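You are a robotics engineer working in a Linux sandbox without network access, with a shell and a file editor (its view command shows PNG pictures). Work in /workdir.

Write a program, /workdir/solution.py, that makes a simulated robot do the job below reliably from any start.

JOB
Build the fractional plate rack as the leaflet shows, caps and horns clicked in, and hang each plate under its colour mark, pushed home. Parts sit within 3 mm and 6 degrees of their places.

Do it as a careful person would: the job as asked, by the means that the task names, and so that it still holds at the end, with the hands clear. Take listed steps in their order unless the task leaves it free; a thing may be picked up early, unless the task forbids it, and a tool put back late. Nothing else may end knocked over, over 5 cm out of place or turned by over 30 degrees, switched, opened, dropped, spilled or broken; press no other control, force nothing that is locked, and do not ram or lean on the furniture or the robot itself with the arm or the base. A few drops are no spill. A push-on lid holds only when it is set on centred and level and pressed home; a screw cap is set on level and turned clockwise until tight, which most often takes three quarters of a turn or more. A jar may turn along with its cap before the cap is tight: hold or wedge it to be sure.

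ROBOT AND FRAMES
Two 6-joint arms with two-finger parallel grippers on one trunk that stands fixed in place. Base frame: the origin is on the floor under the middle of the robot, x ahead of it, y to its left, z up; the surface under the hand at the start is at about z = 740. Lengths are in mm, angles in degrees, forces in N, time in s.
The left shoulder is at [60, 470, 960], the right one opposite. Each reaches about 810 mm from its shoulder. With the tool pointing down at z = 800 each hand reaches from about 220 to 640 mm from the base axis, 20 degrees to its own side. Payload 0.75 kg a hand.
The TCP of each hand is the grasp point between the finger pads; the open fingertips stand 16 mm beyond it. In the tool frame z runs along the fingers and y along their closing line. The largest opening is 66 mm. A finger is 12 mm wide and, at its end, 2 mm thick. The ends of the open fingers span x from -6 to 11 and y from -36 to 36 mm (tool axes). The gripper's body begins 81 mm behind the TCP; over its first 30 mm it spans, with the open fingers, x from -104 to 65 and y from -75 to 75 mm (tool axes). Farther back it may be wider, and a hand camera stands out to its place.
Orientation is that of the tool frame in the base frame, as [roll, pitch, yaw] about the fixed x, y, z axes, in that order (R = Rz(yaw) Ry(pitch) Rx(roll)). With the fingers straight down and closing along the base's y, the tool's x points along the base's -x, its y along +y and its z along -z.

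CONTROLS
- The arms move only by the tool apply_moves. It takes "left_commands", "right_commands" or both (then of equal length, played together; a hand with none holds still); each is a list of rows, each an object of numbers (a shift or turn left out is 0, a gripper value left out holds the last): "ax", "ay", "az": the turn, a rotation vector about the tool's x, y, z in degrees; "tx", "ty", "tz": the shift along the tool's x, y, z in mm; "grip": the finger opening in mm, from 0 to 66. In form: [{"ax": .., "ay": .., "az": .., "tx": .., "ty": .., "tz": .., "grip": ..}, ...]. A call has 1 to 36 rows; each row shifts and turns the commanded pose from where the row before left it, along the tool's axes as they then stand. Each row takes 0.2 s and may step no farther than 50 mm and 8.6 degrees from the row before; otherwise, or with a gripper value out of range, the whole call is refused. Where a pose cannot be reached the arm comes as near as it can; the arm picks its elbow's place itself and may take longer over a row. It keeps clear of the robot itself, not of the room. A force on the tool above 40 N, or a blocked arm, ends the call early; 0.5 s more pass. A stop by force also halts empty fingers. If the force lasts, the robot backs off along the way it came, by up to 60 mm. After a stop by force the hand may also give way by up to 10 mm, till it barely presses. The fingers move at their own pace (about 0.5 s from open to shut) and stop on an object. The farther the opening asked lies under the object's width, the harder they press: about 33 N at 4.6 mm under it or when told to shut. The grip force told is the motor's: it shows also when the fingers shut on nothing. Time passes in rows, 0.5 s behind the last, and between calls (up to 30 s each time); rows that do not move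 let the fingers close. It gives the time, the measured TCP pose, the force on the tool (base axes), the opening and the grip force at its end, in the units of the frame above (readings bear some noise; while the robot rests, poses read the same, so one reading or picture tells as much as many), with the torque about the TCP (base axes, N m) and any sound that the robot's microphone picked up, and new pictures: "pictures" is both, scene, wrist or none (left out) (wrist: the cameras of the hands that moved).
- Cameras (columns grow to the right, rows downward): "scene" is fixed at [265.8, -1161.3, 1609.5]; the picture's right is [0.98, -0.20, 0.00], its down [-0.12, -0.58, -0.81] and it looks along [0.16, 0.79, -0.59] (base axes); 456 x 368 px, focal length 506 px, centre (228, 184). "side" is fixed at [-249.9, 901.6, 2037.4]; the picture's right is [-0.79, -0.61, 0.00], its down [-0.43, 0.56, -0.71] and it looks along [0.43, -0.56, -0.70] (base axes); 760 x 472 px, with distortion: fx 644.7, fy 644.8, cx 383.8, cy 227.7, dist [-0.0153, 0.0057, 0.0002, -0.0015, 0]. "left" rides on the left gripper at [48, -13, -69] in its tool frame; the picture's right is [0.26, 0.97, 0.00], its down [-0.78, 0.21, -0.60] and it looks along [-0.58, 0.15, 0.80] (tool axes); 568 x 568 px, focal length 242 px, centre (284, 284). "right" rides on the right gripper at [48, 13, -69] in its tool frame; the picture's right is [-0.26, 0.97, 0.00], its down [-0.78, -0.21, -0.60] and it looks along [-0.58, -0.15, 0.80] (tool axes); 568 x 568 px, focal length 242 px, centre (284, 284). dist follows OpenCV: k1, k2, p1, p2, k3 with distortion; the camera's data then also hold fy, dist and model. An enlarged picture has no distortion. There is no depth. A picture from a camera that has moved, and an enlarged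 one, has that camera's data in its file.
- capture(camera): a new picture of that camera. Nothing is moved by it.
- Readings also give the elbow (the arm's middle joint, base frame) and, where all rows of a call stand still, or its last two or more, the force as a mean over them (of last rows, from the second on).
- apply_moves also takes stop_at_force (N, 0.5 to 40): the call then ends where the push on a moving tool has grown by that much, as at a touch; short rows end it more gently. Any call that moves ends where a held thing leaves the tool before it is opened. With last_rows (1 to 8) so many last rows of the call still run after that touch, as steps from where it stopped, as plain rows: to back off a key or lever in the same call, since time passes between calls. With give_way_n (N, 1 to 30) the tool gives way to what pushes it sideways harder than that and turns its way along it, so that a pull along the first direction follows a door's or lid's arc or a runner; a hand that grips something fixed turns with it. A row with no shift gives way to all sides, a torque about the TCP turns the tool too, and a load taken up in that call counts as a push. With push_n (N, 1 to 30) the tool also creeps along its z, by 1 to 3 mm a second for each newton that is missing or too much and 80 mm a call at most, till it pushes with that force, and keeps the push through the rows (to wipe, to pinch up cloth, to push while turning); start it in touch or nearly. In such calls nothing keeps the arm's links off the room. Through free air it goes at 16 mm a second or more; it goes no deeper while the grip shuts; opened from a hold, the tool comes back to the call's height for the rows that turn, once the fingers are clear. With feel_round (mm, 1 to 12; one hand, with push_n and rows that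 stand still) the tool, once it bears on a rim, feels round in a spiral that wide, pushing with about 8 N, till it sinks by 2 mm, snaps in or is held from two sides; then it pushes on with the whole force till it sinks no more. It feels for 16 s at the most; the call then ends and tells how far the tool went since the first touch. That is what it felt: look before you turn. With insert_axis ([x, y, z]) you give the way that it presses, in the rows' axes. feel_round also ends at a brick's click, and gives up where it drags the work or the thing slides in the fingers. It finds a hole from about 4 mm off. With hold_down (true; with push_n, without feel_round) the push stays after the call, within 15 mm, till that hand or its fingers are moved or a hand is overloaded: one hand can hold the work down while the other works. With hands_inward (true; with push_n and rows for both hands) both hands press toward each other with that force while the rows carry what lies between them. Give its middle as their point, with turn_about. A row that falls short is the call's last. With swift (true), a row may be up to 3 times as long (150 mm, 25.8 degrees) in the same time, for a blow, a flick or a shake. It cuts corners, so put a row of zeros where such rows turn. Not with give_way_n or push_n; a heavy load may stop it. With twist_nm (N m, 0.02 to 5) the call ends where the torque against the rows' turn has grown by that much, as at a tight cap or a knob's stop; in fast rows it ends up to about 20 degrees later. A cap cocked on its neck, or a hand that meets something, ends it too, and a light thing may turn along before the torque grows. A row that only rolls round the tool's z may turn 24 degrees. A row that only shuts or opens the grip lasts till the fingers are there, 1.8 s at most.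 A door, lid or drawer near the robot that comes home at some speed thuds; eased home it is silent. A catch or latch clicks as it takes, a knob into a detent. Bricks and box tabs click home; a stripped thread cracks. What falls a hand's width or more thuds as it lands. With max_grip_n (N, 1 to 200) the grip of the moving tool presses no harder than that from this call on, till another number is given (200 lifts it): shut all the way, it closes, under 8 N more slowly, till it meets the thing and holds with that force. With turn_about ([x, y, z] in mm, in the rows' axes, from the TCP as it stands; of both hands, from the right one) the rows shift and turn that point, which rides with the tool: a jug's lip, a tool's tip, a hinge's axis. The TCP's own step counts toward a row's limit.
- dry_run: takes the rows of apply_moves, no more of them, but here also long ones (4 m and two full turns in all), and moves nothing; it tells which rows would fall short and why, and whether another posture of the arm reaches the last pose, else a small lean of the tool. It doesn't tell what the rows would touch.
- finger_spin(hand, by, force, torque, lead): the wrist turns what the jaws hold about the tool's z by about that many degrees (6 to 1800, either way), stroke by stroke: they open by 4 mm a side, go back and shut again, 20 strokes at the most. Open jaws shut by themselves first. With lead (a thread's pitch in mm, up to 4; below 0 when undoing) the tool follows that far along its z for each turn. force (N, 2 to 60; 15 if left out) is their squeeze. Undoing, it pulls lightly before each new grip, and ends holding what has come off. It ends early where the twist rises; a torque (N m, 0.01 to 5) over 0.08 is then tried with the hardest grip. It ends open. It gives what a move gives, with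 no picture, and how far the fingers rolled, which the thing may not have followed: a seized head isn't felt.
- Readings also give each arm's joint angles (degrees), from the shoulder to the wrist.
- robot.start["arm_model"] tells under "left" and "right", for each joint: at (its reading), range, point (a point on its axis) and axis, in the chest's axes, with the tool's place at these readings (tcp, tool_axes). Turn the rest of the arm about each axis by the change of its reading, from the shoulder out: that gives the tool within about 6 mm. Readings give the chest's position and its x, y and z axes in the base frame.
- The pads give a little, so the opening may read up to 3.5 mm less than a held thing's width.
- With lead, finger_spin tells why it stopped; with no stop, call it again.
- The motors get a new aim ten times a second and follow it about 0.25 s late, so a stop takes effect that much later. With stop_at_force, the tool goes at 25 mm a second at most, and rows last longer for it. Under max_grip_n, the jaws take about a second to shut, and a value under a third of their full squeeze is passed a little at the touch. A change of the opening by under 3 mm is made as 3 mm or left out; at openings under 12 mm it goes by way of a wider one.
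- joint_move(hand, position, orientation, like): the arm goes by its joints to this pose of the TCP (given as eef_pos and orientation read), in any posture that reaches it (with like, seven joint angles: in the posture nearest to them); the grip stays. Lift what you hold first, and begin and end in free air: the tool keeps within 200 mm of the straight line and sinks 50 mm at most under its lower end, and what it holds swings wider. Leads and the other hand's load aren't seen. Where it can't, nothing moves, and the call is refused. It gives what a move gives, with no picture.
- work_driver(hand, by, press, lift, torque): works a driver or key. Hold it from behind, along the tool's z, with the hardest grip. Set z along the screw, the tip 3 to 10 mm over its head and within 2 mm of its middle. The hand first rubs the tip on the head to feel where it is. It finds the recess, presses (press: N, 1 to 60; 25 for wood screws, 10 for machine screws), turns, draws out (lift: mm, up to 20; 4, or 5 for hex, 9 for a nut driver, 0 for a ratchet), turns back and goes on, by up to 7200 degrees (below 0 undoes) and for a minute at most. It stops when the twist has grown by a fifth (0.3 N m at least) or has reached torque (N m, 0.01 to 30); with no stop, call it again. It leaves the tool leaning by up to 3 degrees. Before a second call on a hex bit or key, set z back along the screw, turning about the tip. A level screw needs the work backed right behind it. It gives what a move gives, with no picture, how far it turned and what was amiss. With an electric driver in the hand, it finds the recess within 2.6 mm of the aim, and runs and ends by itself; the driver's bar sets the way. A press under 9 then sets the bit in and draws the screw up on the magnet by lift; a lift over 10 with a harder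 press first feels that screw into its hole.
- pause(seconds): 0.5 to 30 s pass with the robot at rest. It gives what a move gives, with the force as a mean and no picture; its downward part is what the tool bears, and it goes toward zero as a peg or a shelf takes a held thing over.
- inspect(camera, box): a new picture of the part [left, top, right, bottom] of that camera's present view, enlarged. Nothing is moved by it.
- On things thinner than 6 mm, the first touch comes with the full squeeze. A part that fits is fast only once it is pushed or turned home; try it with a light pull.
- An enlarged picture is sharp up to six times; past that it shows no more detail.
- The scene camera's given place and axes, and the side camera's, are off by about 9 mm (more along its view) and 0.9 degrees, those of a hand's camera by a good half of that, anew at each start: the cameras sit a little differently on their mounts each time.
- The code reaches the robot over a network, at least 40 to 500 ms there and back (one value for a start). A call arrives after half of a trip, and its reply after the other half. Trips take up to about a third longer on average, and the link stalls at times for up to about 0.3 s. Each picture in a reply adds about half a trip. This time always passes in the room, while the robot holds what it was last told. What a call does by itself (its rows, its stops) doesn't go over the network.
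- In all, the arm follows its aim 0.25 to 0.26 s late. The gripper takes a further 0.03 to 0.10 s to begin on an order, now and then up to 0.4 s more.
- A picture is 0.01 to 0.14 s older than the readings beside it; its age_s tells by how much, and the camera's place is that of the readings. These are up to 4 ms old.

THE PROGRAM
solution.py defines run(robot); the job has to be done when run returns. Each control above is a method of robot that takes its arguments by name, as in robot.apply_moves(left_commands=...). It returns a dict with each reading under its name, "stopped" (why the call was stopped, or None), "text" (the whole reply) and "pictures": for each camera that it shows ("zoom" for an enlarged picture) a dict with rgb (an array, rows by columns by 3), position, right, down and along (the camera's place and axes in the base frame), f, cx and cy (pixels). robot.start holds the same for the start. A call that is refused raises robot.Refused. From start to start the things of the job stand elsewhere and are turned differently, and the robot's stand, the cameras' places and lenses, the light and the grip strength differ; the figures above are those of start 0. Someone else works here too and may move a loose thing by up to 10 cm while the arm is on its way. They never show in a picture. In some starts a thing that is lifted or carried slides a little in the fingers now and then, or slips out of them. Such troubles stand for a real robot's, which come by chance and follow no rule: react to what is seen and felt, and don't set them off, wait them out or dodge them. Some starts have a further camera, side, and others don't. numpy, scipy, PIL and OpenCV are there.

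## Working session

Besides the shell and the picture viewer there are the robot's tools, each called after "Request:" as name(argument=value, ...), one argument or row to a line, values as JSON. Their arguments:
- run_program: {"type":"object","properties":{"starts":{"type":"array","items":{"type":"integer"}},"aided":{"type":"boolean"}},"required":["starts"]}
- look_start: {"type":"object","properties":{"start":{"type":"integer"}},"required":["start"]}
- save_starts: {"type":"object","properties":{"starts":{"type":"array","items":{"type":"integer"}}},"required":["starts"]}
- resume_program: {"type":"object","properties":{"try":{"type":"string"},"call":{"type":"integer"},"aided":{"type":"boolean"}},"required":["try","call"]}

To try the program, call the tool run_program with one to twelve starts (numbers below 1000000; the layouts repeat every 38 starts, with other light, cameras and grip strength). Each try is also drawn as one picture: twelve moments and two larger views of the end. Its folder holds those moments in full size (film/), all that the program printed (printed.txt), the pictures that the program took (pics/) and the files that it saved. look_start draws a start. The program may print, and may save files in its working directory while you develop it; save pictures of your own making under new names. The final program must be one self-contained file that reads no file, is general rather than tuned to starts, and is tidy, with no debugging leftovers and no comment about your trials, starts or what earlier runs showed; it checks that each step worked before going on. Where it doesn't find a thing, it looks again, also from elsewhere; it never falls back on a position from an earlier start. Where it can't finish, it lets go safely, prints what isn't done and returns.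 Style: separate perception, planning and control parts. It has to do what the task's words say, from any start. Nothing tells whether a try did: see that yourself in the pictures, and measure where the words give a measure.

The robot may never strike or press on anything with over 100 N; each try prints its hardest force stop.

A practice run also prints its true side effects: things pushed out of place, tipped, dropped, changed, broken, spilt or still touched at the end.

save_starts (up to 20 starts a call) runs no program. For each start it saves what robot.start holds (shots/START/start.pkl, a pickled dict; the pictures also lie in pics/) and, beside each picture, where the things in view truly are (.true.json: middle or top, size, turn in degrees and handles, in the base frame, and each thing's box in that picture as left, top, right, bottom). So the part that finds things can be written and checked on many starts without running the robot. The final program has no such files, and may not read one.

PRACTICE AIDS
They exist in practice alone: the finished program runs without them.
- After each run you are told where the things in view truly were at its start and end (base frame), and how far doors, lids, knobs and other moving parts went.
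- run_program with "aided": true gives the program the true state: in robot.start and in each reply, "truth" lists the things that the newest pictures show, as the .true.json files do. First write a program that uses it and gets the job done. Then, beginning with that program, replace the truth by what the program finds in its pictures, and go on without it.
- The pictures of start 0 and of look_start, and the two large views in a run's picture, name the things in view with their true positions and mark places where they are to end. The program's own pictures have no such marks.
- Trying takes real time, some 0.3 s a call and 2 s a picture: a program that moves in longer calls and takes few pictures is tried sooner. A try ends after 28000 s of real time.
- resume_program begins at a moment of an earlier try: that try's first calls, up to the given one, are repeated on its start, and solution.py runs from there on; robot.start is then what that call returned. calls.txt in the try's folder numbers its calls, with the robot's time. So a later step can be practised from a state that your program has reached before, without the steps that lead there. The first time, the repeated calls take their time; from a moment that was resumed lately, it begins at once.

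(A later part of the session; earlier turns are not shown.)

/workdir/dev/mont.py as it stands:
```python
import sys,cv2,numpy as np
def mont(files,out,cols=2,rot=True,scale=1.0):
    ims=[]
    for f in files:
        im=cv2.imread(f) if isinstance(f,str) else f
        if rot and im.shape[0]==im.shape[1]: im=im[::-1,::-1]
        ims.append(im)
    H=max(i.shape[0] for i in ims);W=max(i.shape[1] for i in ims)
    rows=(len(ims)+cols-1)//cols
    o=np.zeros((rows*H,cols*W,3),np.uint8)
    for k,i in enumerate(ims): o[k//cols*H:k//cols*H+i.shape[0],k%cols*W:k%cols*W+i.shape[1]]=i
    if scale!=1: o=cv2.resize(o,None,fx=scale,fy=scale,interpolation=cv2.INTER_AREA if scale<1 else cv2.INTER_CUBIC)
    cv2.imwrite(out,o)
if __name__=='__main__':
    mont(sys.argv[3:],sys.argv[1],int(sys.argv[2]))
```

View /workdir/tmp/a.png

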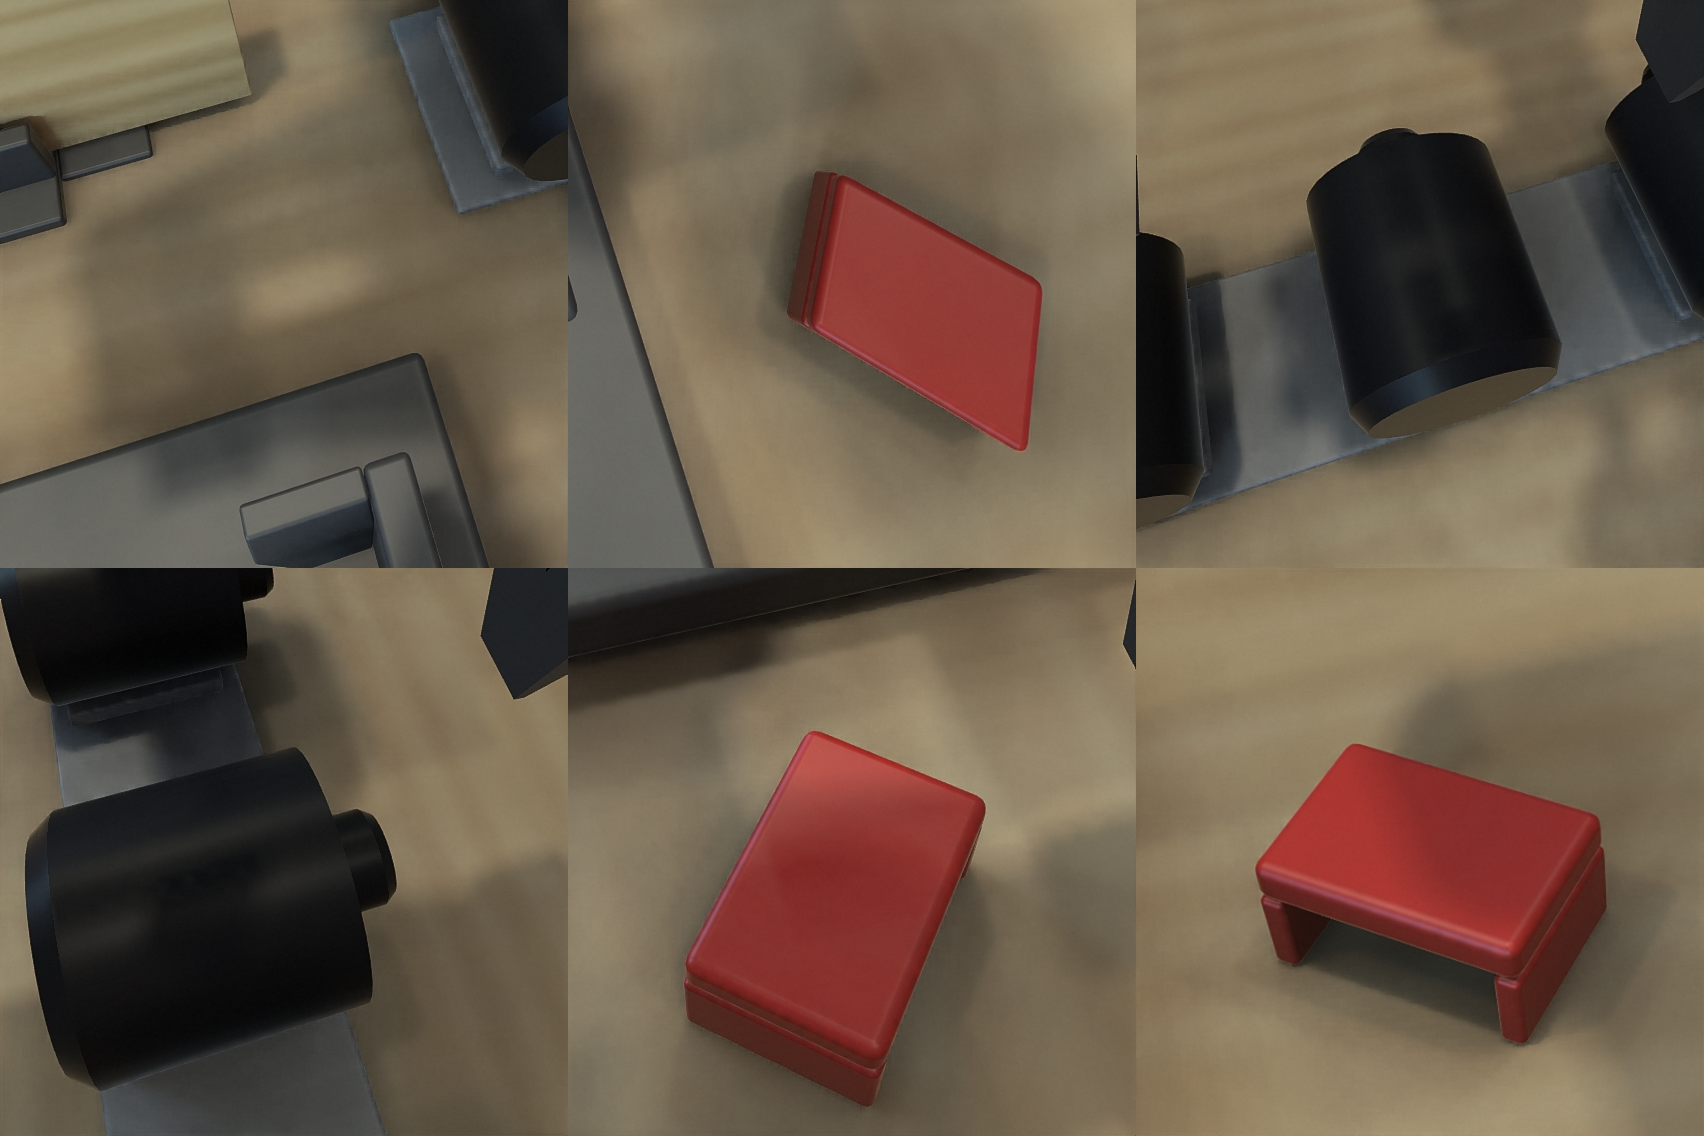

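View /workdir/tmp/b.png

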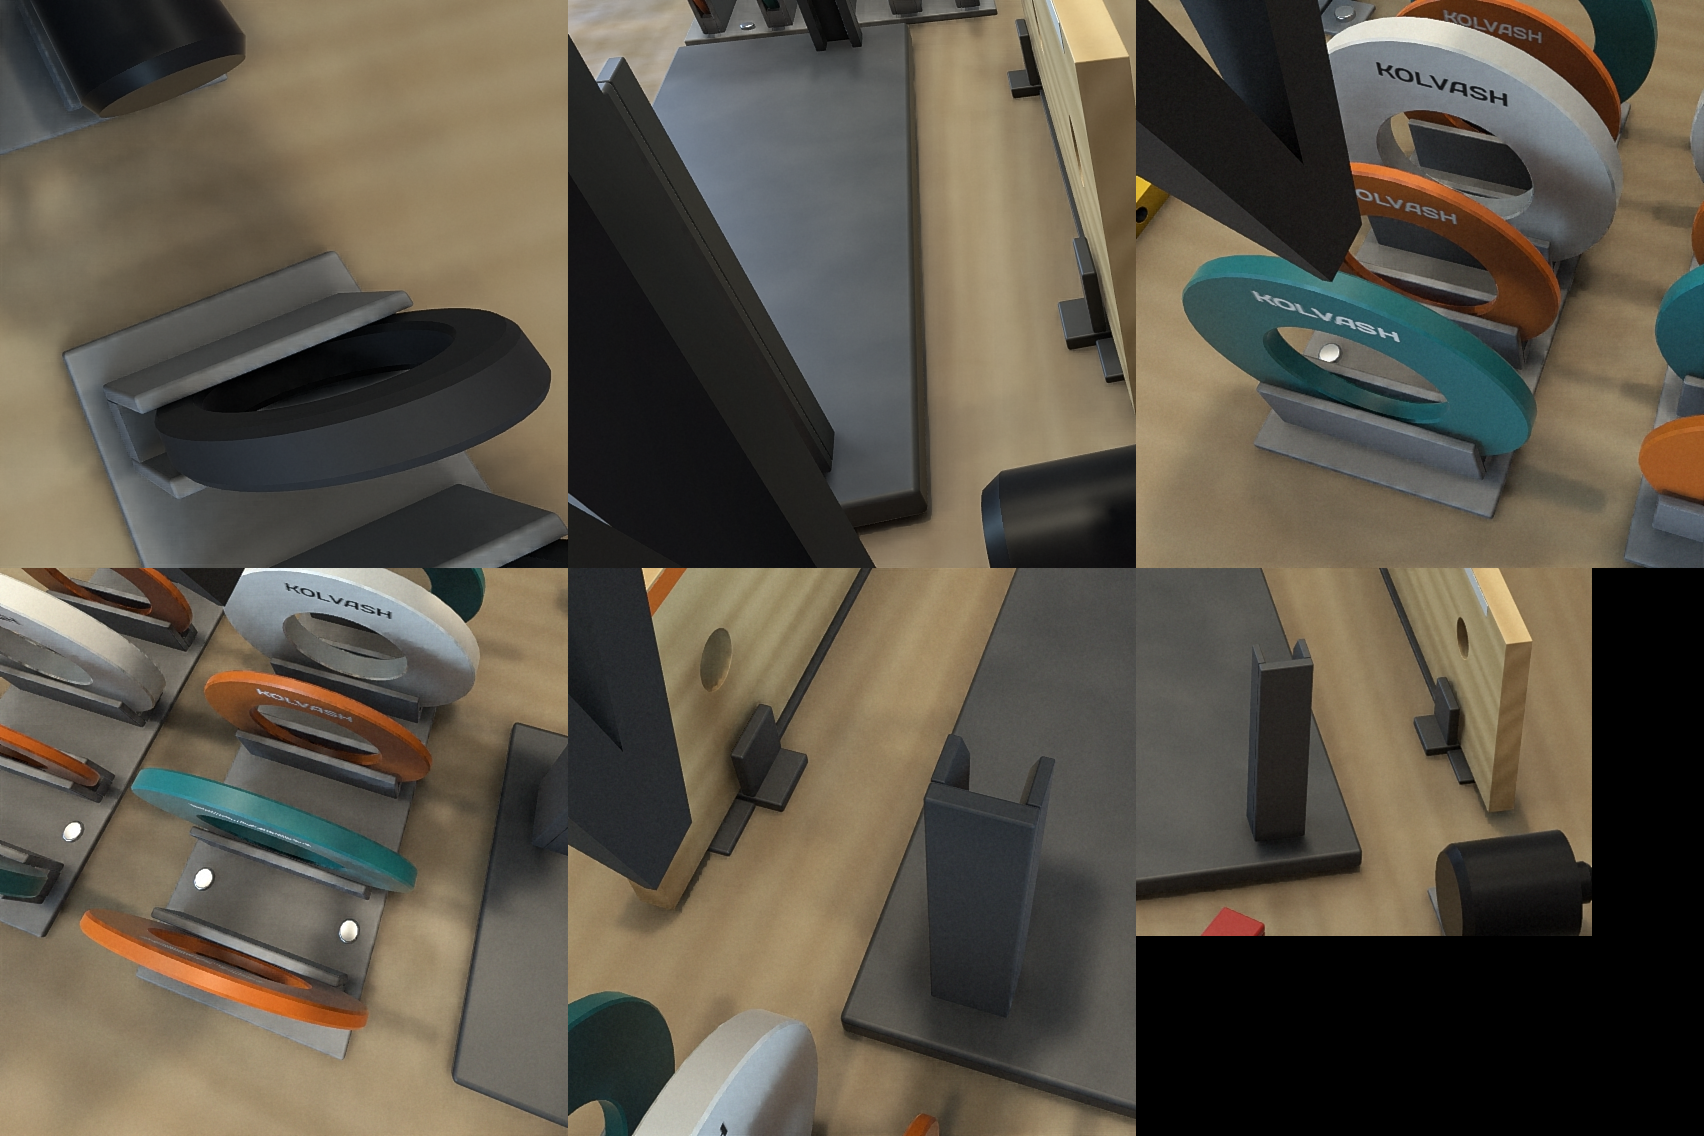

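```bash
cd /workdir; cat > dev/geo.py <<'E'
import numpy as np, pickle, cv2, json
from scipy.spatial.transform import Rotation as Rot
def rv(v): return cv2.Rodrigues(np.array(v,float))[0]
class View:
    def __init__(s,pic):
        s.rgb=pic['rgb'];s.pos=np.array(pic['position'],float)
        R=np.c_[pic['right'],pic['down'],pic['along']];u,_,vt=np.linalg.svd(R);s.R=u@vt
        s.f=pic['f'];s.c=np.array([pic['cx'],pic['cy']]);s.H,s.W=s.rgb.shape[:2]
        if 'dist' in pic:
            K=np.array([[s.f,0,s.c[0]-.5],[0,pic['fy'],s.c[1]-.5],[0,0,1]]);K2=K.copy();K2[1,1]=s.f
            s.rgb=cv2.undistort(s.rgb,K,np.array(pic['dist']),None,K2)
        s.pos0=s.pos.copy();s.R0=s.R.copy()
    def proj(s,P):
        q=(np.array(P,float)-s.pos)@s.R
        return q[...,:2]/q[...,2:]*s.f+s.c,q[...,2]
    def ray(s,uv):
        d=s.R@np.r_[(np.array(uv,float)-s.c)/s.f,1];return d/np.linalg.norm(d)
    def onplane(s,uv,ax,val):
        d=s.ray(uv);return s.pos+d*(val-s.pos[ax])/d[ax]
def load(f,cam=None):
    d=pickle.load(open(f,'rb'));p=d['pictures']
    v=View(p[cam] if cam else list(p.values())[0]);v.rep=d;return v
E
cat > /tmp/t.py <<'E'
import sys;sys.path.insert(0,'dev')
from geo import *
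v=load('runs/005_start0/s1.pkl')
o=np.array([1136,568])
# panel corners seen in s1
print('panel top near', v.proj([[589,-290,846],[601,-290,846],[589,-290,746],[601,-290,746]])[0]+o)
print(v.pos,v.f,v.c)
from mont import mont
mont([cv2.resize(load(f'runs/005_start0/{n}.pkl').rgb[:,:,::-1],None,fx=2,fy=2,interpolation=cv2.INTER_CUBIC) for n in('s1','s2')],'tmp/a.png',2)
E
python3 /tmp/t.py
```

```text
panel top near [[1526.97275111  654.31357287]
 [1553.49928054  650.84735005]
 [1511.11180734  823.40326591]
 [1536.4148101   819.84337528]]
[  265.8 -1161.3  1609.5] 2744.3 [ 54.3 -90.1]
```

View /workdir/tmp/a.png

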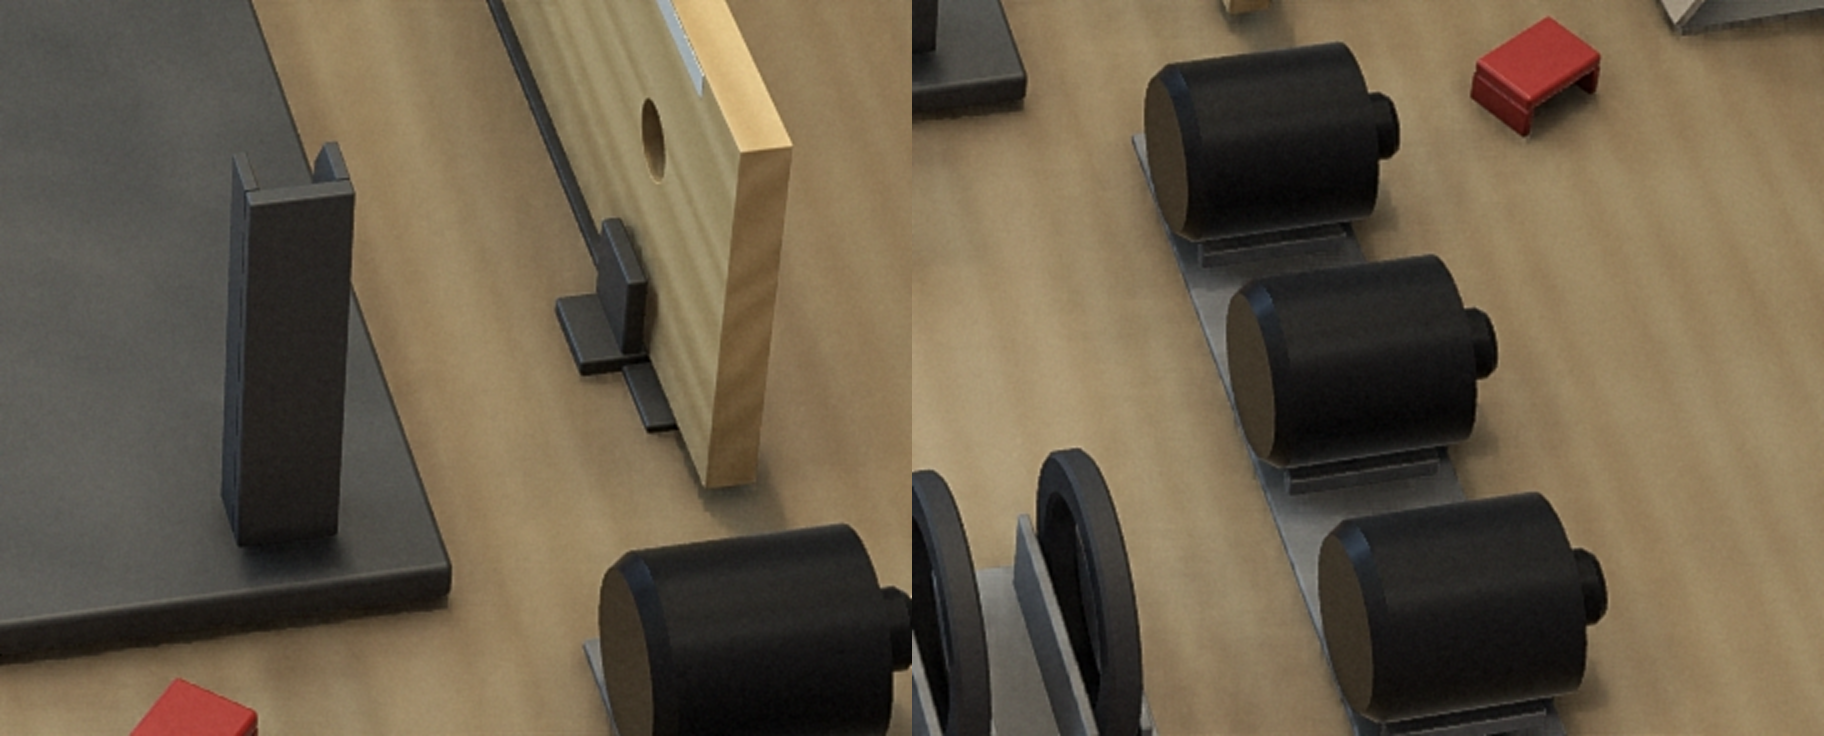

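```bash
cd /workdir; cat > /tmp/t.py <<'E'
import sys;sys.path.insert(0,'dev')
from geo import *
np.set_printoptions(precision=1,suppress=True)
v=load('runs/005_start0/s1.pkl');w=load('runs/005_start0/s2.pkl')
a=v.ray([370,76]);b=np.array([589,-290,846])-v.pos;b/=np.linalg.norm(b)
Rc=rv(np.cross(a,b)); v.R=Rc@v.R; w.R=Rc@w.R
print(v.proj([[589,-290,846],[601,-290,846],[589,-290,746],[601,-290,746]])[0]*2)
P=lambda u,vv,ax,val,V=v,o=0:V.onplane([(u-o)/2,vv/2],ax,val)
print('base corner bottom',P(450,603,2,740)); y=P(450,603,2,740)[1]; print('top',P(450,567,1,y))
print('post foot',P(238,545,2,750),P(337,535,2,750),P(221,497,2,750)); y=P(238,545,2,750)[1]
print('post top',P(248,207,1,y),P(354,192,1,y))
print('hole',P(653,98,0,589),P(657,184,0,589), 'mark',P(702,95,0,589),P(704,75,0,589))
print('holder',P(582,373,2,740),P(556,300,2,744),P(647,432,2,740),P(627,283,0,585),P(603,220,0,585))
print('cap',P(1550,18,2,755,w,912),P(1600,56,2,755,w,912),P(1527,97,2,755,w,912),P(1477,62,2,755,w,912))
for z in (766,770):
  print('horn fronts',P(1166,155,2,z,w,912),P(1252,374,2,z,w,912),P(1345,619,2,z,w,912),'peg end',P(1390,125,2,z,w,912),P(1597,585,2,z,w,912))
print('cradle',P(1133,137,2,743,w,912),P(1350,735,2,743,w,912),P(1565,735,2,743,w,912))
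v=load('runs/005_start0/s3.pkl');v.R=Rc@v.R
cv2.imwrite('tmp/a.png',cv2.resize(v.rgb[:,:,::-1],None,fx=2,fy=2))
E
python3 /tmp/t.py
```

```text
[[740.  152. ]
 [792.9 145.1]
 [708.2 489.7]
 [758.7 482.5]]
base corner bottom [ 523.8 -307.9  740. ]
top [ 523.4 -307.9  751.2]
post foot [ 478.9 -290.5  750. ] [ 501.4 -291.8  750. ] [ 478.5 -274.6  750. ]
post top [ 479.2 -290.5  849.1] [ 502.5 -290.5  849.4]
hole [ 589.  -229.9  813.1] [ 589.  -237.6  793.7] mark [ 589.  -262.7  840.1] [ 589.  -262.8  845.9]
holder [ 573.6 -239.8  740. ] [ 573.1 -217.9  744. ] [ 582.9 -262.4  740. ] [ 585.  -233.7  760.9] [ 585.  -212.7  762.7]
cap [ 673.7 -318.2  755. ] [ 682.1 -335.6  755. ] [ 656.4 -347.   755. ] [ 647.5 -331.1  755. ]
horn fronts [ 548.5 -359.4  766. ] [ 548.4 -438.9  766. ] [ 547.6 -518.2  766. ] peg end [ 611.2 -360.4  766. ] [ 610.7 -520.5  766. ]
horn fronts [ 547.1 -363.2  770. ] [ 547.1 -442.3  770. ] [ 546.3 -521.3  770. ] peg end [ 609.6 -364.2  770. ] [ 609.1 -523.5  770. ]
cradle [ 549.1 -329.   743. ] [ 545.7 -534.3  743. ] [ 596.5 -544.6  743. ]
```

```bash
cd /workdir; cat > dev/cal.py <<'E'
import numpy as np, pickle, cv2, json
from geo import *
from scipy.optimize import least_squares
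from scipy.sparse import lil_matrix
EPS=0.25
class Block:
    def __init__(s,lo,hi,bev=0.,n=None):
        s.lo=np.minimum(lo,hi).astype(float);s.hi=np.maximum(lo,hi).astype(float);s.bev=bev
    def outline(s,eye,n):
        P=[];T=[]
        for a in range(3):
            b,c=(a+1)%3,(a+2)%3
            for sb in(-1,1):
                for sc in(-1,1):
                    k=n[a]; p=np.zeros((k,3)); p[:,a]=s.lo[a]+(np.arange(k)+.5)/k*(s.hi[a]-s.lo[a])
                    p[:,b]=(s.hi if sb>0 else s.lo)[b]-sb*s.bev;p[:,c]=(s.hi if sc>0 else s.lo)[c]-sc*s.bev
                    db,dc=sb*(eye[b]-p[0,b]),sc*(eye[c]-p[0,c]);L=np.hypot(db,dc)
                    if db>0 and dc>0 or db<=0 and dc<=0: o=(.707,.707)
                    else: o=(abs(dc)/L,abs(db)/L)
                    p[:,b]+=sb*o[0]*s.bev;p[:,c]+=sc*o[1]*s.bev
                    t=np.zeros((k,3));t[:,a]=1;P.append(p);T.append(t)
        return np.vstack(P),np.vstack(T)
    def counts(s,step): return np.maximum(((s.hi-s.lo)/step).astype(int),0)+((s.hi-s.lo)>5)*1+0
    def hides(s,eye,P):
        e=EPS+.3*s.bev;d=eye-P;d[d==0]=1e-9
        a=(s.lo+e-P)/d;b=(s.hi-e-P)/d
        return np.maximum(np.minimum(a,b).max(1),0)<np.minimum(np.maximum(a,b).min(1),1)
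class Round:
    def __init__(s,x0,x1,r0,r1=None,bore=0,c=(0,0),solid=True):
        s.x=(x0,x1);s.r=(r0,r0 if r1 is None else r1);s.bore=bore;s.c=np.array(c,float);s.solid=solid
    def counts(s,step): return (int(6.28*s.r[0]/step)+8,int((s.x[1]-s.x[0])/step)+1)
    def outline(s,eye,n):
        a=(np.arange(n[0])+.5)/n[0]*2*np.pi;u=np.c_[0*a,np.cos(a),np.sin(a)];t=np.c_[0*a,-np.sin(a),np.cos(a)]
        P=[];T=[];c=np.r_[0,s.c]
        for x,r in zip(s.x,s.r):
            for q in([r,s.bore] if s.bore else [r]): P.append(c+[x,0,0]+q*u);T.append(t)
        if s.solid and s.r[0]==s.r[1]:
            e=eye[1:]-s.c;b=np.arctan2(e[1],e[0]);h=np.arccos(min(1,s.r[0]/np.hypot(*e)))
            x=s.x[0]+(np.arange(n[1])+.5)/n[1]*(s.x[1]-s.x[0])
            for g in(b+h,b-h): P.append(np.c_[x,0*x+s.c[0]+s.r[0]*np.cos(g),0*x+s.c[1]+s.r[0]*np.sin(g)]);T.append(np.tile([1.,0,0],(n[1],1)))
        return np.vstack(P),np.vstack(T)
    def hides(s,eye,P):
        if not s.solid: return np.zeros(len(P),bool)
        d=eye-P;d[d==0]=1e-9
        a=(s.x[0]+.05-P[:,0])/d[:,0];b=(s.x[1]-.05-P[:,0])/d[:,0]
        t0=np.maximum(np.minimum(a,b),0);t1=np.minimum(np.maximum(a,b),1)
        q=P[:,1:]-s.c;w=d[:,1:];k=(s.r[1]-s.r[0])/(s.x[1]-s.x[0]);r=s.r[0]+k*(P[:,0]-s.x[0])-.1;kr=k*d[:,0]
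        A=(w*w).sum(1)-kr*kr;B=(q*w).sum(1)-r*kr
        ts=np.stack([t0,t1,np.clip(-B/np.where(A==0,1e-9,A),t0,np.maximum(t0,t1))])
        rho=np.linalg.norm(q+ts[...,None]*w,axis=2)
        return (t0<t1)&((rho<r+ts*kr).any(0))&(rho.max(0)>s.bore+.1*(s.bore>0))
def feat(rgb):
    return cv2.GaussianBlur(np.log(rgb.astype(np.float32)+20),(0,0),0.9)
def measure(F,uv,nrm,rng):
    tt=np.array([-2.,0,2]);ss=np.arange(-rng-2,rng+3,1.)
    tan=np.c_[-nrm[:,1],nrm[:,0]];prof=0
    for t in tt:
        X=(uv+t*tan-.5)[:,None,:]+ss[None,:,None]*nrm[:,None,:]
        prof=prof+cv2.remap(F,X[...,0].astype(np.float32),X[...,1].astype(np.float32),cv2.INTER_LINEAR,borderMode=cv2.BORDER_REPLICATE)/3
    g=np.linalg.norm(prof[:,2:]-prof[:,:-2],axis=2)/2
    m=g[:,1:-1];pk=(m>=g[:,:-2])&(m>g[:,2:]);s0=ss[2:-2]
    sc=np.where(pk,np.minimum(m,.12)**.7*np.exp(-.5*(s0/(rng*.55))**2),0);j=sc.argmax(1);i=np.arange(len(uv))
    a,b,c=g[i,j],g[i,j+1],g[i,j+2];off=s0[j]+.5*(a-c)/np.minimum(a-2*b+c,-1e-6)
    return off,np.where(sc.max(1)>0,b,0)
def draw(v,uv,col=None,scale=1):
    im=np.ascontiguousarray((255*(v.rgb[:,:,::-1]/255.)**.7).astype(np.uint8))
    if scale!=1: im=cv2.resize(im,None,fx=scale,fy=scale,interpolation=cv2.INTER_CUBIC)
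    for k,p in enumerate(uv): cv2.circle(im,(int((p[0]*scale-.5)*16),int((p[1]*scale-.5)*16)),16,(0,255,0) if col is None or col[k] else (0,0,255),-1,cv2.LINE_AA,4)
    return im
E
cat > dev/model0.py <<'E'
from cal import *
P0=dict(bx0=395,bx1=524,by=190,bz=750,px=490,pw=12,py=175,pz=850,pl=20,pwall=4,hy=110,hz=57,hr=8,mw=33,mh=6,
 hx=548,hy0=-240,hdy=80,hz0=768,hR=24.5,hL=52,hch=4,hcr=4,pegr=7.5,pegL=10,pegc=1.5,bore=25.5,bbore=25.5,
 sz=743,s1x0=397,s1x1=577,s1y0=228,s1y1=296,s2x0=397,s2x1=505,s2y0=-425,s2y1=-359,cx0=548,cx1=600,cy0=-430,cy1=-210,cz=743,
 capx0=454,capy0=-352,capa0=-42,capx1=667,capy1=-331,capa1=-62,capl=15,capw=10.5,caph=15,capt=3,capleg=2.5,
 ho=10,wh=22,ww=32,wt=3,wg=1.5,pdy=0,bdy=0,oz=788,tz=792,wz=796,bzz=779)
I=np.eye(3);O=np.zeros(3)
def build(p,y0=-120):
    g=type('G',(),p);B=[]
    S=[Block([g.bx0,y0-g.by,740],[g.bx1,y0+g.by,g.bz],1.5)]
    for s in(-1,1):
        S.append(Block([g.px-g.pw,y0+s*g.py,g.bz-1],[g.px+g.pw,y0+s*(g.py-g.pwall),g.pz],.7))
        for t in(-1,1): S.append(Block([g.px+t*g.pw,y0+s*(g.py-g.pl),g.bz-1],[g.px+t*(g.pw-3),y0+s*(g.py-g.pwall),g.pz],.7))
    B.append(('base',I,O,S))
    S=[Block([-6,-170,0],[6,170,100])]+[Round(-6,-5.99,g.hr,c=(k*g.hy,g.hz),solid=False) for k in(-1,0,1)]
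    B.append(('panel',I,np.array([595,y0,746.]),S))
    for k in range(3):
        B.append(('horn',I,np.array([g.hx,y0+g.hy0-k*g.hdy,g.hz0]),[Round(0,g.hch,g.hR-g.hcr,g.hR),Round(g.hch,g.hL,g.hR),Round(g.hL,g.hL+g.pegL-g.pegc,g.pegr),Round(g.hL+g.pegL-g.pegc,g.hL+g.pegL,g.pegr,g.pegr-g.pegc)]))
    B.append(('cradle',I,O,[Block([g.cx0,y0+g.cy0,740],[g.cx1,y0+g.cy1,g.cz],.5)]))
    D={'o':(44,4,g.oz),'t':(48,6,g.tz),'w':(52,10,g.wz),'b':(35,8,g.bzz)}
    for row,y in(('otowt',262.4+g.pdy),('towot',382.4+g.pdy),('bbb',-392+g.bdy)):
        for k,c in enumerate(row):
            r,t,z=D[c];B.append((c,I,np.array([415+36*k,y0+y,z]),[Round(-t/2,t/2,r,bore=g.bbore if c=='b' else g.bore)]))
            B.append(('wall',I,np.array([415+36*k,y0+y,g.sz]),[Block([s*(t/2+g.wg),-g.ww*r/48,0],[s*(t/2+g.wg+g.wt),g.ww*r/48,g.wh],.5) for s in(-1,1)]))
    for d in(0,120): B.append(('stand',I,O,[Block([g.s1x0,y0+g.s1y0+d,740],[g.s1x1,y0+g.s1y1+d,g.sz],.5)]))
    B.append(('stand',I,O,[Block([g.s2x0,y0+g.s2y0,740],[g.s2x1,y0+g.s2y1,g.sz],.5)]))
    for k in range(2):
        B.append(('cap',rv([0,0,np.radians(p[f'capa{k}'])]),np.array([p[f'capx{k}'],p[f'capy{k}'],740.]),[Block([-g.capw,-g.capl,g.caph-g.capt],[g.capw,g.capl,g.caph],1)]+[Block([-g.capw,s*g.capl,0],[g.capw,s*(g.capl-g.capleg),g.caph-g.capt],.6) for s in(-1,1)]))
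    return B
def outline(B,eye,cnt):
    P=[];T=[];k=0
    for n,R,t,S in B:
        e=(eye-t)@R
        for s in S:
            p,q=s.outline(e,cnt[k]);k+=1;P.append(p@R.T+t);T.append(q@R.T)
    return np.vstack(P),np.vstack(T)
def counts(B,step): return [s.counts(step) for b in B for s in b[3]]
def hidden(B,eye,P):
    h=P[:,2]<739.9
    for n,R,t,S in B:
        e=(eye-t)@R;Q=(P-t)@R
        for s in S: h|=s.hides(e,Q)
    return h
def visible(B,v,cnt):
    P,T=outline(B,v.pos,cnt);uv,z=v.proj(P)
    ok=(z>15)&(uv>3).all(1)&(uv[:,0]<v.W-3)&(uv[:,1]<v.H-3);i=np.nonzero(ok)[0];i=i[~hidden(B,v.pos,P[i])]
    if getattr(v,'mask',None) is not None: i=i[v.mask[uv[i,1].astype(int),uv[i,0].astype(int)]==0]
    t=v.proj(P[i]+.1*T[i])[0]-uv[i];t/=np.linalg.norm(t,axis=1)[:,None]
    return i,P[i],uv[i],np.c_[-t[:,1],t[:,0]]
def fingermask(v,hand):
    polys={'right':[[(0,40),(40,60),(75,100),(200,325),(200,364),(0,345)],[(450,0),(405,45),(352,298),(366,320),(568,220),(568,0)]]}
    polys['left']=[[(568-x,y) for x,y in p] for p in polys['right']]
    m=np.zeros((v.H,v.W),np.uint8)
    for p in polys[hand]:
        q=(284-np.array(p,float))/242*v.f+v.c;cv2.fillPoly(m,[q.astype(np.int32)],1)
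    return cv2.dilate(m,np.ones((3,3),np.uint8),iterations=int(6*v.f/242))
E
cat > /tmp/t.py <<'E'
import sys;sys.path.insert(0,'dev')
from model0 import *
from mont import mont
B=build(P0);ims=[]
for r,n,h in [(4,'a2','right'),(4,'a3','right'),(5,'c1','right'),(5,'f1','left'),(5,'g1','left'),(5,'h1','left')]:
    v=load(f'runs/00{r}_start0/{n}.pkl');v.mask=fingermask(v,h)
    i,P,uv,nr=visible(B,v,counts(B,3));ims.append(draw(v,uv))
mont(ims,'tmp/a.png',3)
E
python3 /tmp/t.py
```

```text
Traceback (most recent call last):
  File "/tmp/t.py", line 7, in <module>
    i,P,uv,nr=visible(B,v,counts(B,3));ims.append(draw(v,uv))
              ~~~~~~~^^^^^^^^^^^^^^^^^
  File "/workdir/dev/model0.py", line 45, in visible
    P,T=outline(B,v.pos,cnt);uv,z=v.proj(P)
        ~~~~~~~^^^^^^^^^^^^^
  File "/workdir/dev/model0.py", line 35, in outline
    p,q=s.outline(e,cnt[k]);k+=1;P.append(p@R.T+t);T.append(q@R.T)
        ~~~~~~~~~^^^^^^^^^^
  File "/workdir/dev/cal.py", line 17, in outline
    db,dc=sb*(eye[b]-p[0,b]),sc*(eye[c]-p[0,c]);L=np.hypot(db,dc)
                     ~^^^^^
IndexError: index 0 is out of bounds for axis 0 with size 0
```

View /workdir/tmp/a.png

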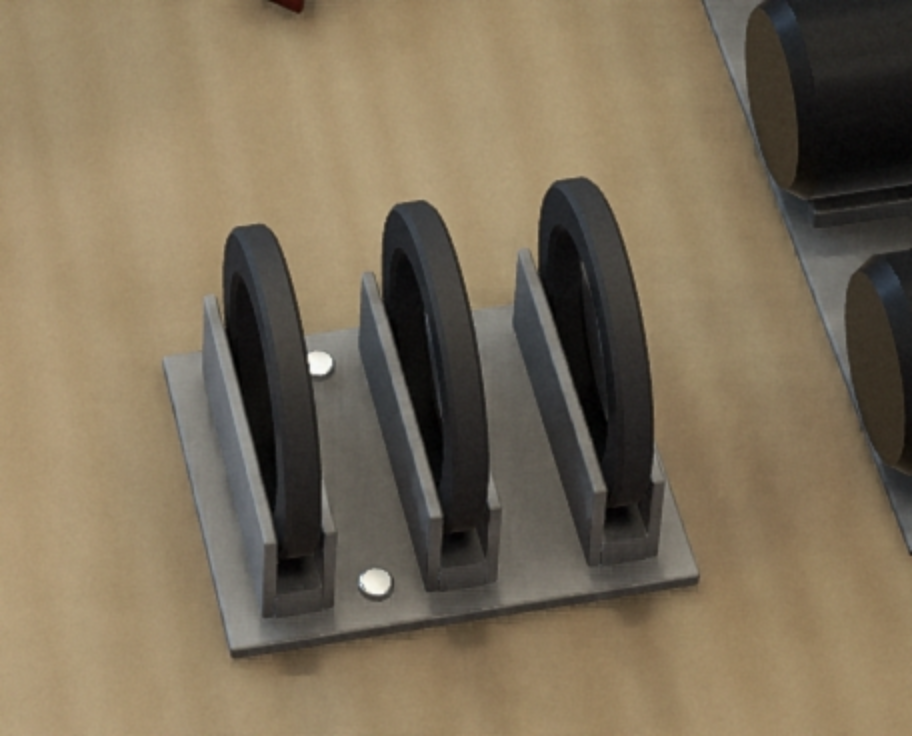

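```bash
cd /workdir; sed -i 's/                    k=n\[a\]; p=np.zeros/                    k=n[a]\n                    if k==0: continue\n                    p=np.zeros/' dev/cal.py; sed -i 's/ww=32/ww=31/; s/-g.ww\*r\/48/-g.ww/; s/g.ww\*r\/48/g.ww/' dev/model0.py; python3 /tmp/t.py
```

```text
(no output)
```

View /workdir/tmp/a.png

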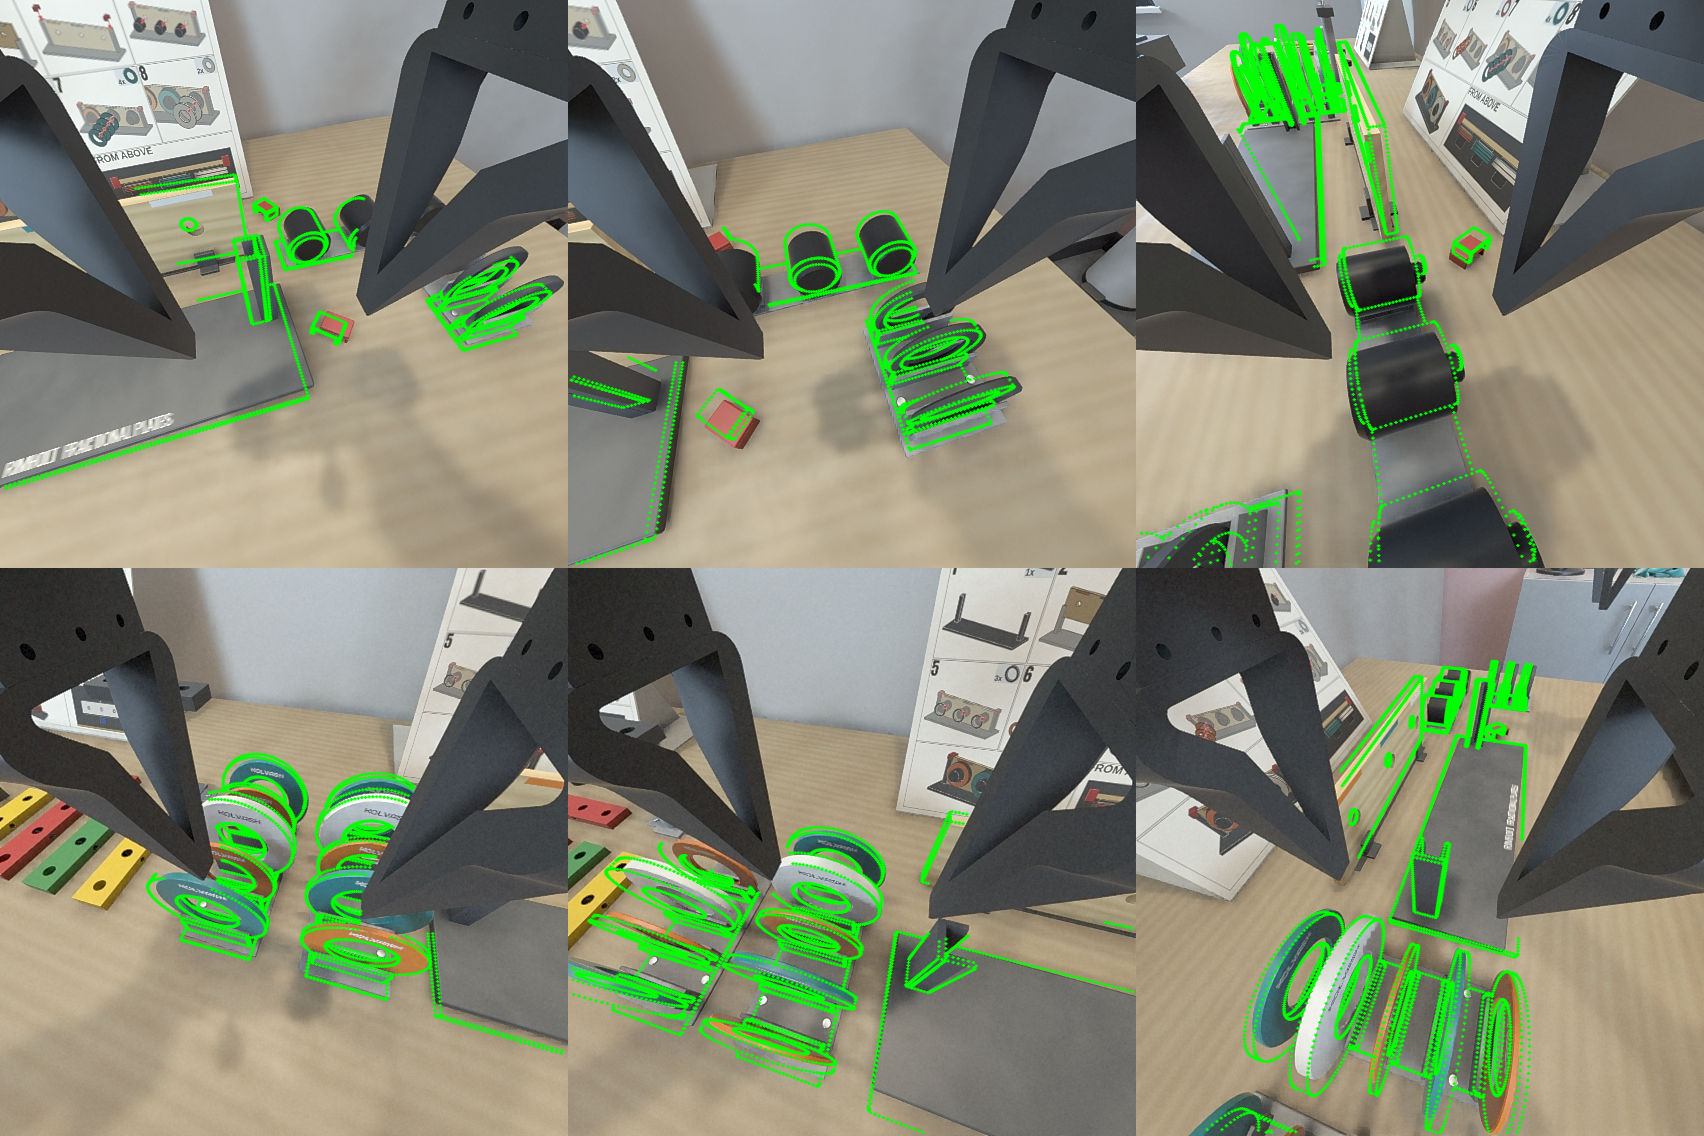

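```bash
cd /workdir; cat > dev/ba.py <<'E'
import sys;sys.path.insert(0,'dev')
from model0 import *
from mont import mont
np.set_printoptions(precision=1,suppress=True,linewidth=200)
def setpose(g,x):
    for v in g: v.pos=v.pos0+x[:3];v.R=rv(np.radians(x[3:]))@v.R0
def adjust(groups,X,p,free,rng_full,build=build,zoom=True,prior=None,y0s=None):
    names=list(free);n=len(names)+6*len(groups);H=np.zeros((n,n));b=np.zeros(n);stats=[]
    B=build(p);Bs=[build({**p,k:p[k]+.05}) for k in names]
    for gi,g in enumerate(groups):
        setpose(g,X[gi])
        for v in g:
            s=v.f/g[0].f0
            if s>1.01 and not zoom: continue
            d=np.linalg.norm(v.pos-[480,v.pos[1]*.5 if v.f0<300 else -200,780]); cnt=counts(B,3 if s<1.01 else 1.2)
            i,P,uv,nr=visible(B,v,cnt)
            if len(i)<5: continue
            _,u=np.unique(np.c_[(uv/3).astype(int),(np.arctan2(nr[:,1],nr[:,0])%np.pi/.5).astype(int)],axis=0,return_index=True);i,P,uv,nr=i[u],P[u],uv[u],nr[u]
            rng=int(max(3,rng_full*s**.8))
            off,st=measure(v.F,uv,nr,rng)
            w=np.clip(st/.05,0,1)*(st>.012)/(1+(off/(rng*.3))**2)**2/(s**.8)
            J=np.zeros((len(i),n));x=X[gi]
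            for k in range(6):
                e=np.zeros(6);e[k]=.01;setpose([v],x+e);J[:,len(names)+6*gi+k]=((v.proj(P)[0]-uv)*nr).sum(1)/.01
            setpose([v],x)
            for k,B2 in enumerate(Bs): J[:,k]=((v.proj(outline(B2,v.pos,cnt)[0][i])[0]-uv)*nr).sum(1)/.05
            H+=J.T@(J*w[:,None]);b+=J.T@(w*off);v.dbg=(uv,(abs(off)<max(1,s*.5))&(st>.012))
    pw=np.r_[[.3]*len(names),np.tile([.02]*3+[.1]*3,len(groups))];x0=np.r_[np.zeros(len(names)),X.ravel()]
    dx=np.linalg.solve(H+np.diag(pw),b-pw*x0)
    for k,nm in enumerate(names): p[nm]+=dx[k]
    X+=dx[len(names):].reshape(-1,6)
    for g,x in zip(groups,X): setpose(g,x)
if __name__=='__main__':
    groups=[]
    def G(h,*fs):
        g=[load(f'runs/{f}.pkl',c) if c else load(f'runs/{f}.pkl') for f,c in[(f,None) for f in fs]]
        for v in g:
            v.mask=fingermask(v,h) if h else None;v.F=feat(v.rgb);v.f0=242 if h else 505.5;v.hand=h
        groups.append(g)
    a='004_start0/';c='005_start0/'
    for n in('a1','a2','a3','a4'): G('right',a+n)
    for ns in('a1 a2 a3','b1 b2 b3','c0','c1 c2 c3 c4','d1 d2','e1 e2'): G('right',*[c+n for n in ns.split()])
    for ns in('f1 f2','g1 g2','h1 h2'): G('left',*[c+n for n in ns.split()])
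    G(None,c+'s1',c+'s2',c+'s3',a+'z1')
    X=np.zeros((len(groups),6));p=dict(P0);p['bx0']=403
    v=groups[-1][0];aa=v.ray([370,76]);bb=np.array([589,-290,846])-v.pos;bb/=np.linalg.norm(bb);X[-1,3:]=np.degrees(np.cross(aa,bb))
    for r in(20,16,12,10,8,6,6): adjust(groups,X,p,[],r,zoom=False)
    free=[k for k in p if k not in('mw','mh','ho')]
    for r in(6,5,4,4,3,3,2,2,2): adjust(groups,X,p,free,r)
    print({k:round(float(v),1) for k,v in p.items()});print(X)
    pickle.dump((p,X),open('tmp/ba.pkl','wb'))
    mont([draw(v,*v.dbg) for g in groups for v in g if v.f<250][:12],'tmp/a.png',4,scale=.8)
    mont([draw(v,*v.dbg) for g in groups for v in g if v.f>250 and hasattr(v,'dbg')][:12],'tmp/b.png',4,scale=.8)
E
time python3 dev/ba.py
```

```text
{'bx0': 404.1, 'bx1': 524.3, 'by': 189.5, 'bz': 748.7, 'px': 490.2, 'pw': 11.8, 'py': 175.0, 'pz': 849.4, 'pl': 20.3, 'pwall': 4.2, 'hy': 112.4, 'hz': 55.8, 'hr': 9.2, 'mw': 33.0, 'mh': 6.0, 'hx': 546.9, 'hy0': -239.1, 'hdy': 79.8, 'hz0': 767.6, 'hR': 23.9, 'hL': 52.3, 'hch': 4.7, 'hcr': 3.4, 'pegr': 9.1, 'pegL': 11.2, 'pegc': 2.5, 'bore': 26.2, 'bbore': 26.1, 'sz': 742.1, 's1x0': 398.9, 's1x1': 575.6, 's1y0': 226.1, 's1y1': 295.7, 's2x0': 398.2, 's2x1': 503.0, 's2y0': -422.0, 's2y1': -357.0, 'cx0': 547.5, 'cx1': 598.5, 'cy0': -425.9, 'cy1': -209.4, 'cz': 742.8, 'capx0': 454.3, 'capy0': -350.7, 'capa0': -41.8, 'capx1': 664.8, 'capy1': -329.0, 'capa1': -62.2, 'capl': 14.7, 'capw': 10.3, 'caph': 12.3, 'capt': 0.4, 'capleg': 2.7, 'ho': 10.0, 'wh': 22.7, 'ww': 31.4, 'wt': 2.3, 'wg': 1.9, 'pdy': 0.4, 'bdy': 2.1, 'oz': 785.4, 'tz': 789.3, 'wz': 793.4, 'bzz': 777.8}
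[[-10.4  11.   -9.7  -0.6  -2.5  -0.7]
 [  1.4   7.6  -0.4   0.7   0.   -0.9]
 [  1.7  10.5  -5.   -1.4  -1.1  -1.1]
 [ -9.1   2.1  -9.8  -0.2  -3.9  -0.6]
 [ -2.1  -0.6   2.2   1.8  -1.3  -0.8]
 [  3.7   7.3   4.7  -1.1   0.9   0.3]
 [ -2.8   5.4   4.6  -0.3  -1.4  -0.2]
 [  1.6   6.    3.6  -0.3  -0.1  -0.2]
 [  5.2   5.6   1.   -0.3   1.   -0.2]
 [  1.6   5.1  -7.3   0.3  -1.8  -2.1]
 [ -1.7  -1.8   3.5   0.7   0.1   1. ]
 [ -2.9   8.8   1.8  -1.9  -0.3  -0. ]
 [ -2.8   2.9   3.    0.1  -0.1   1.3]
 [  4.7  -4.1 -23.3   0.9   0.2  -0. ]]
real	1m58.522s
user	2m30.320s
sys	0m0.188s
```

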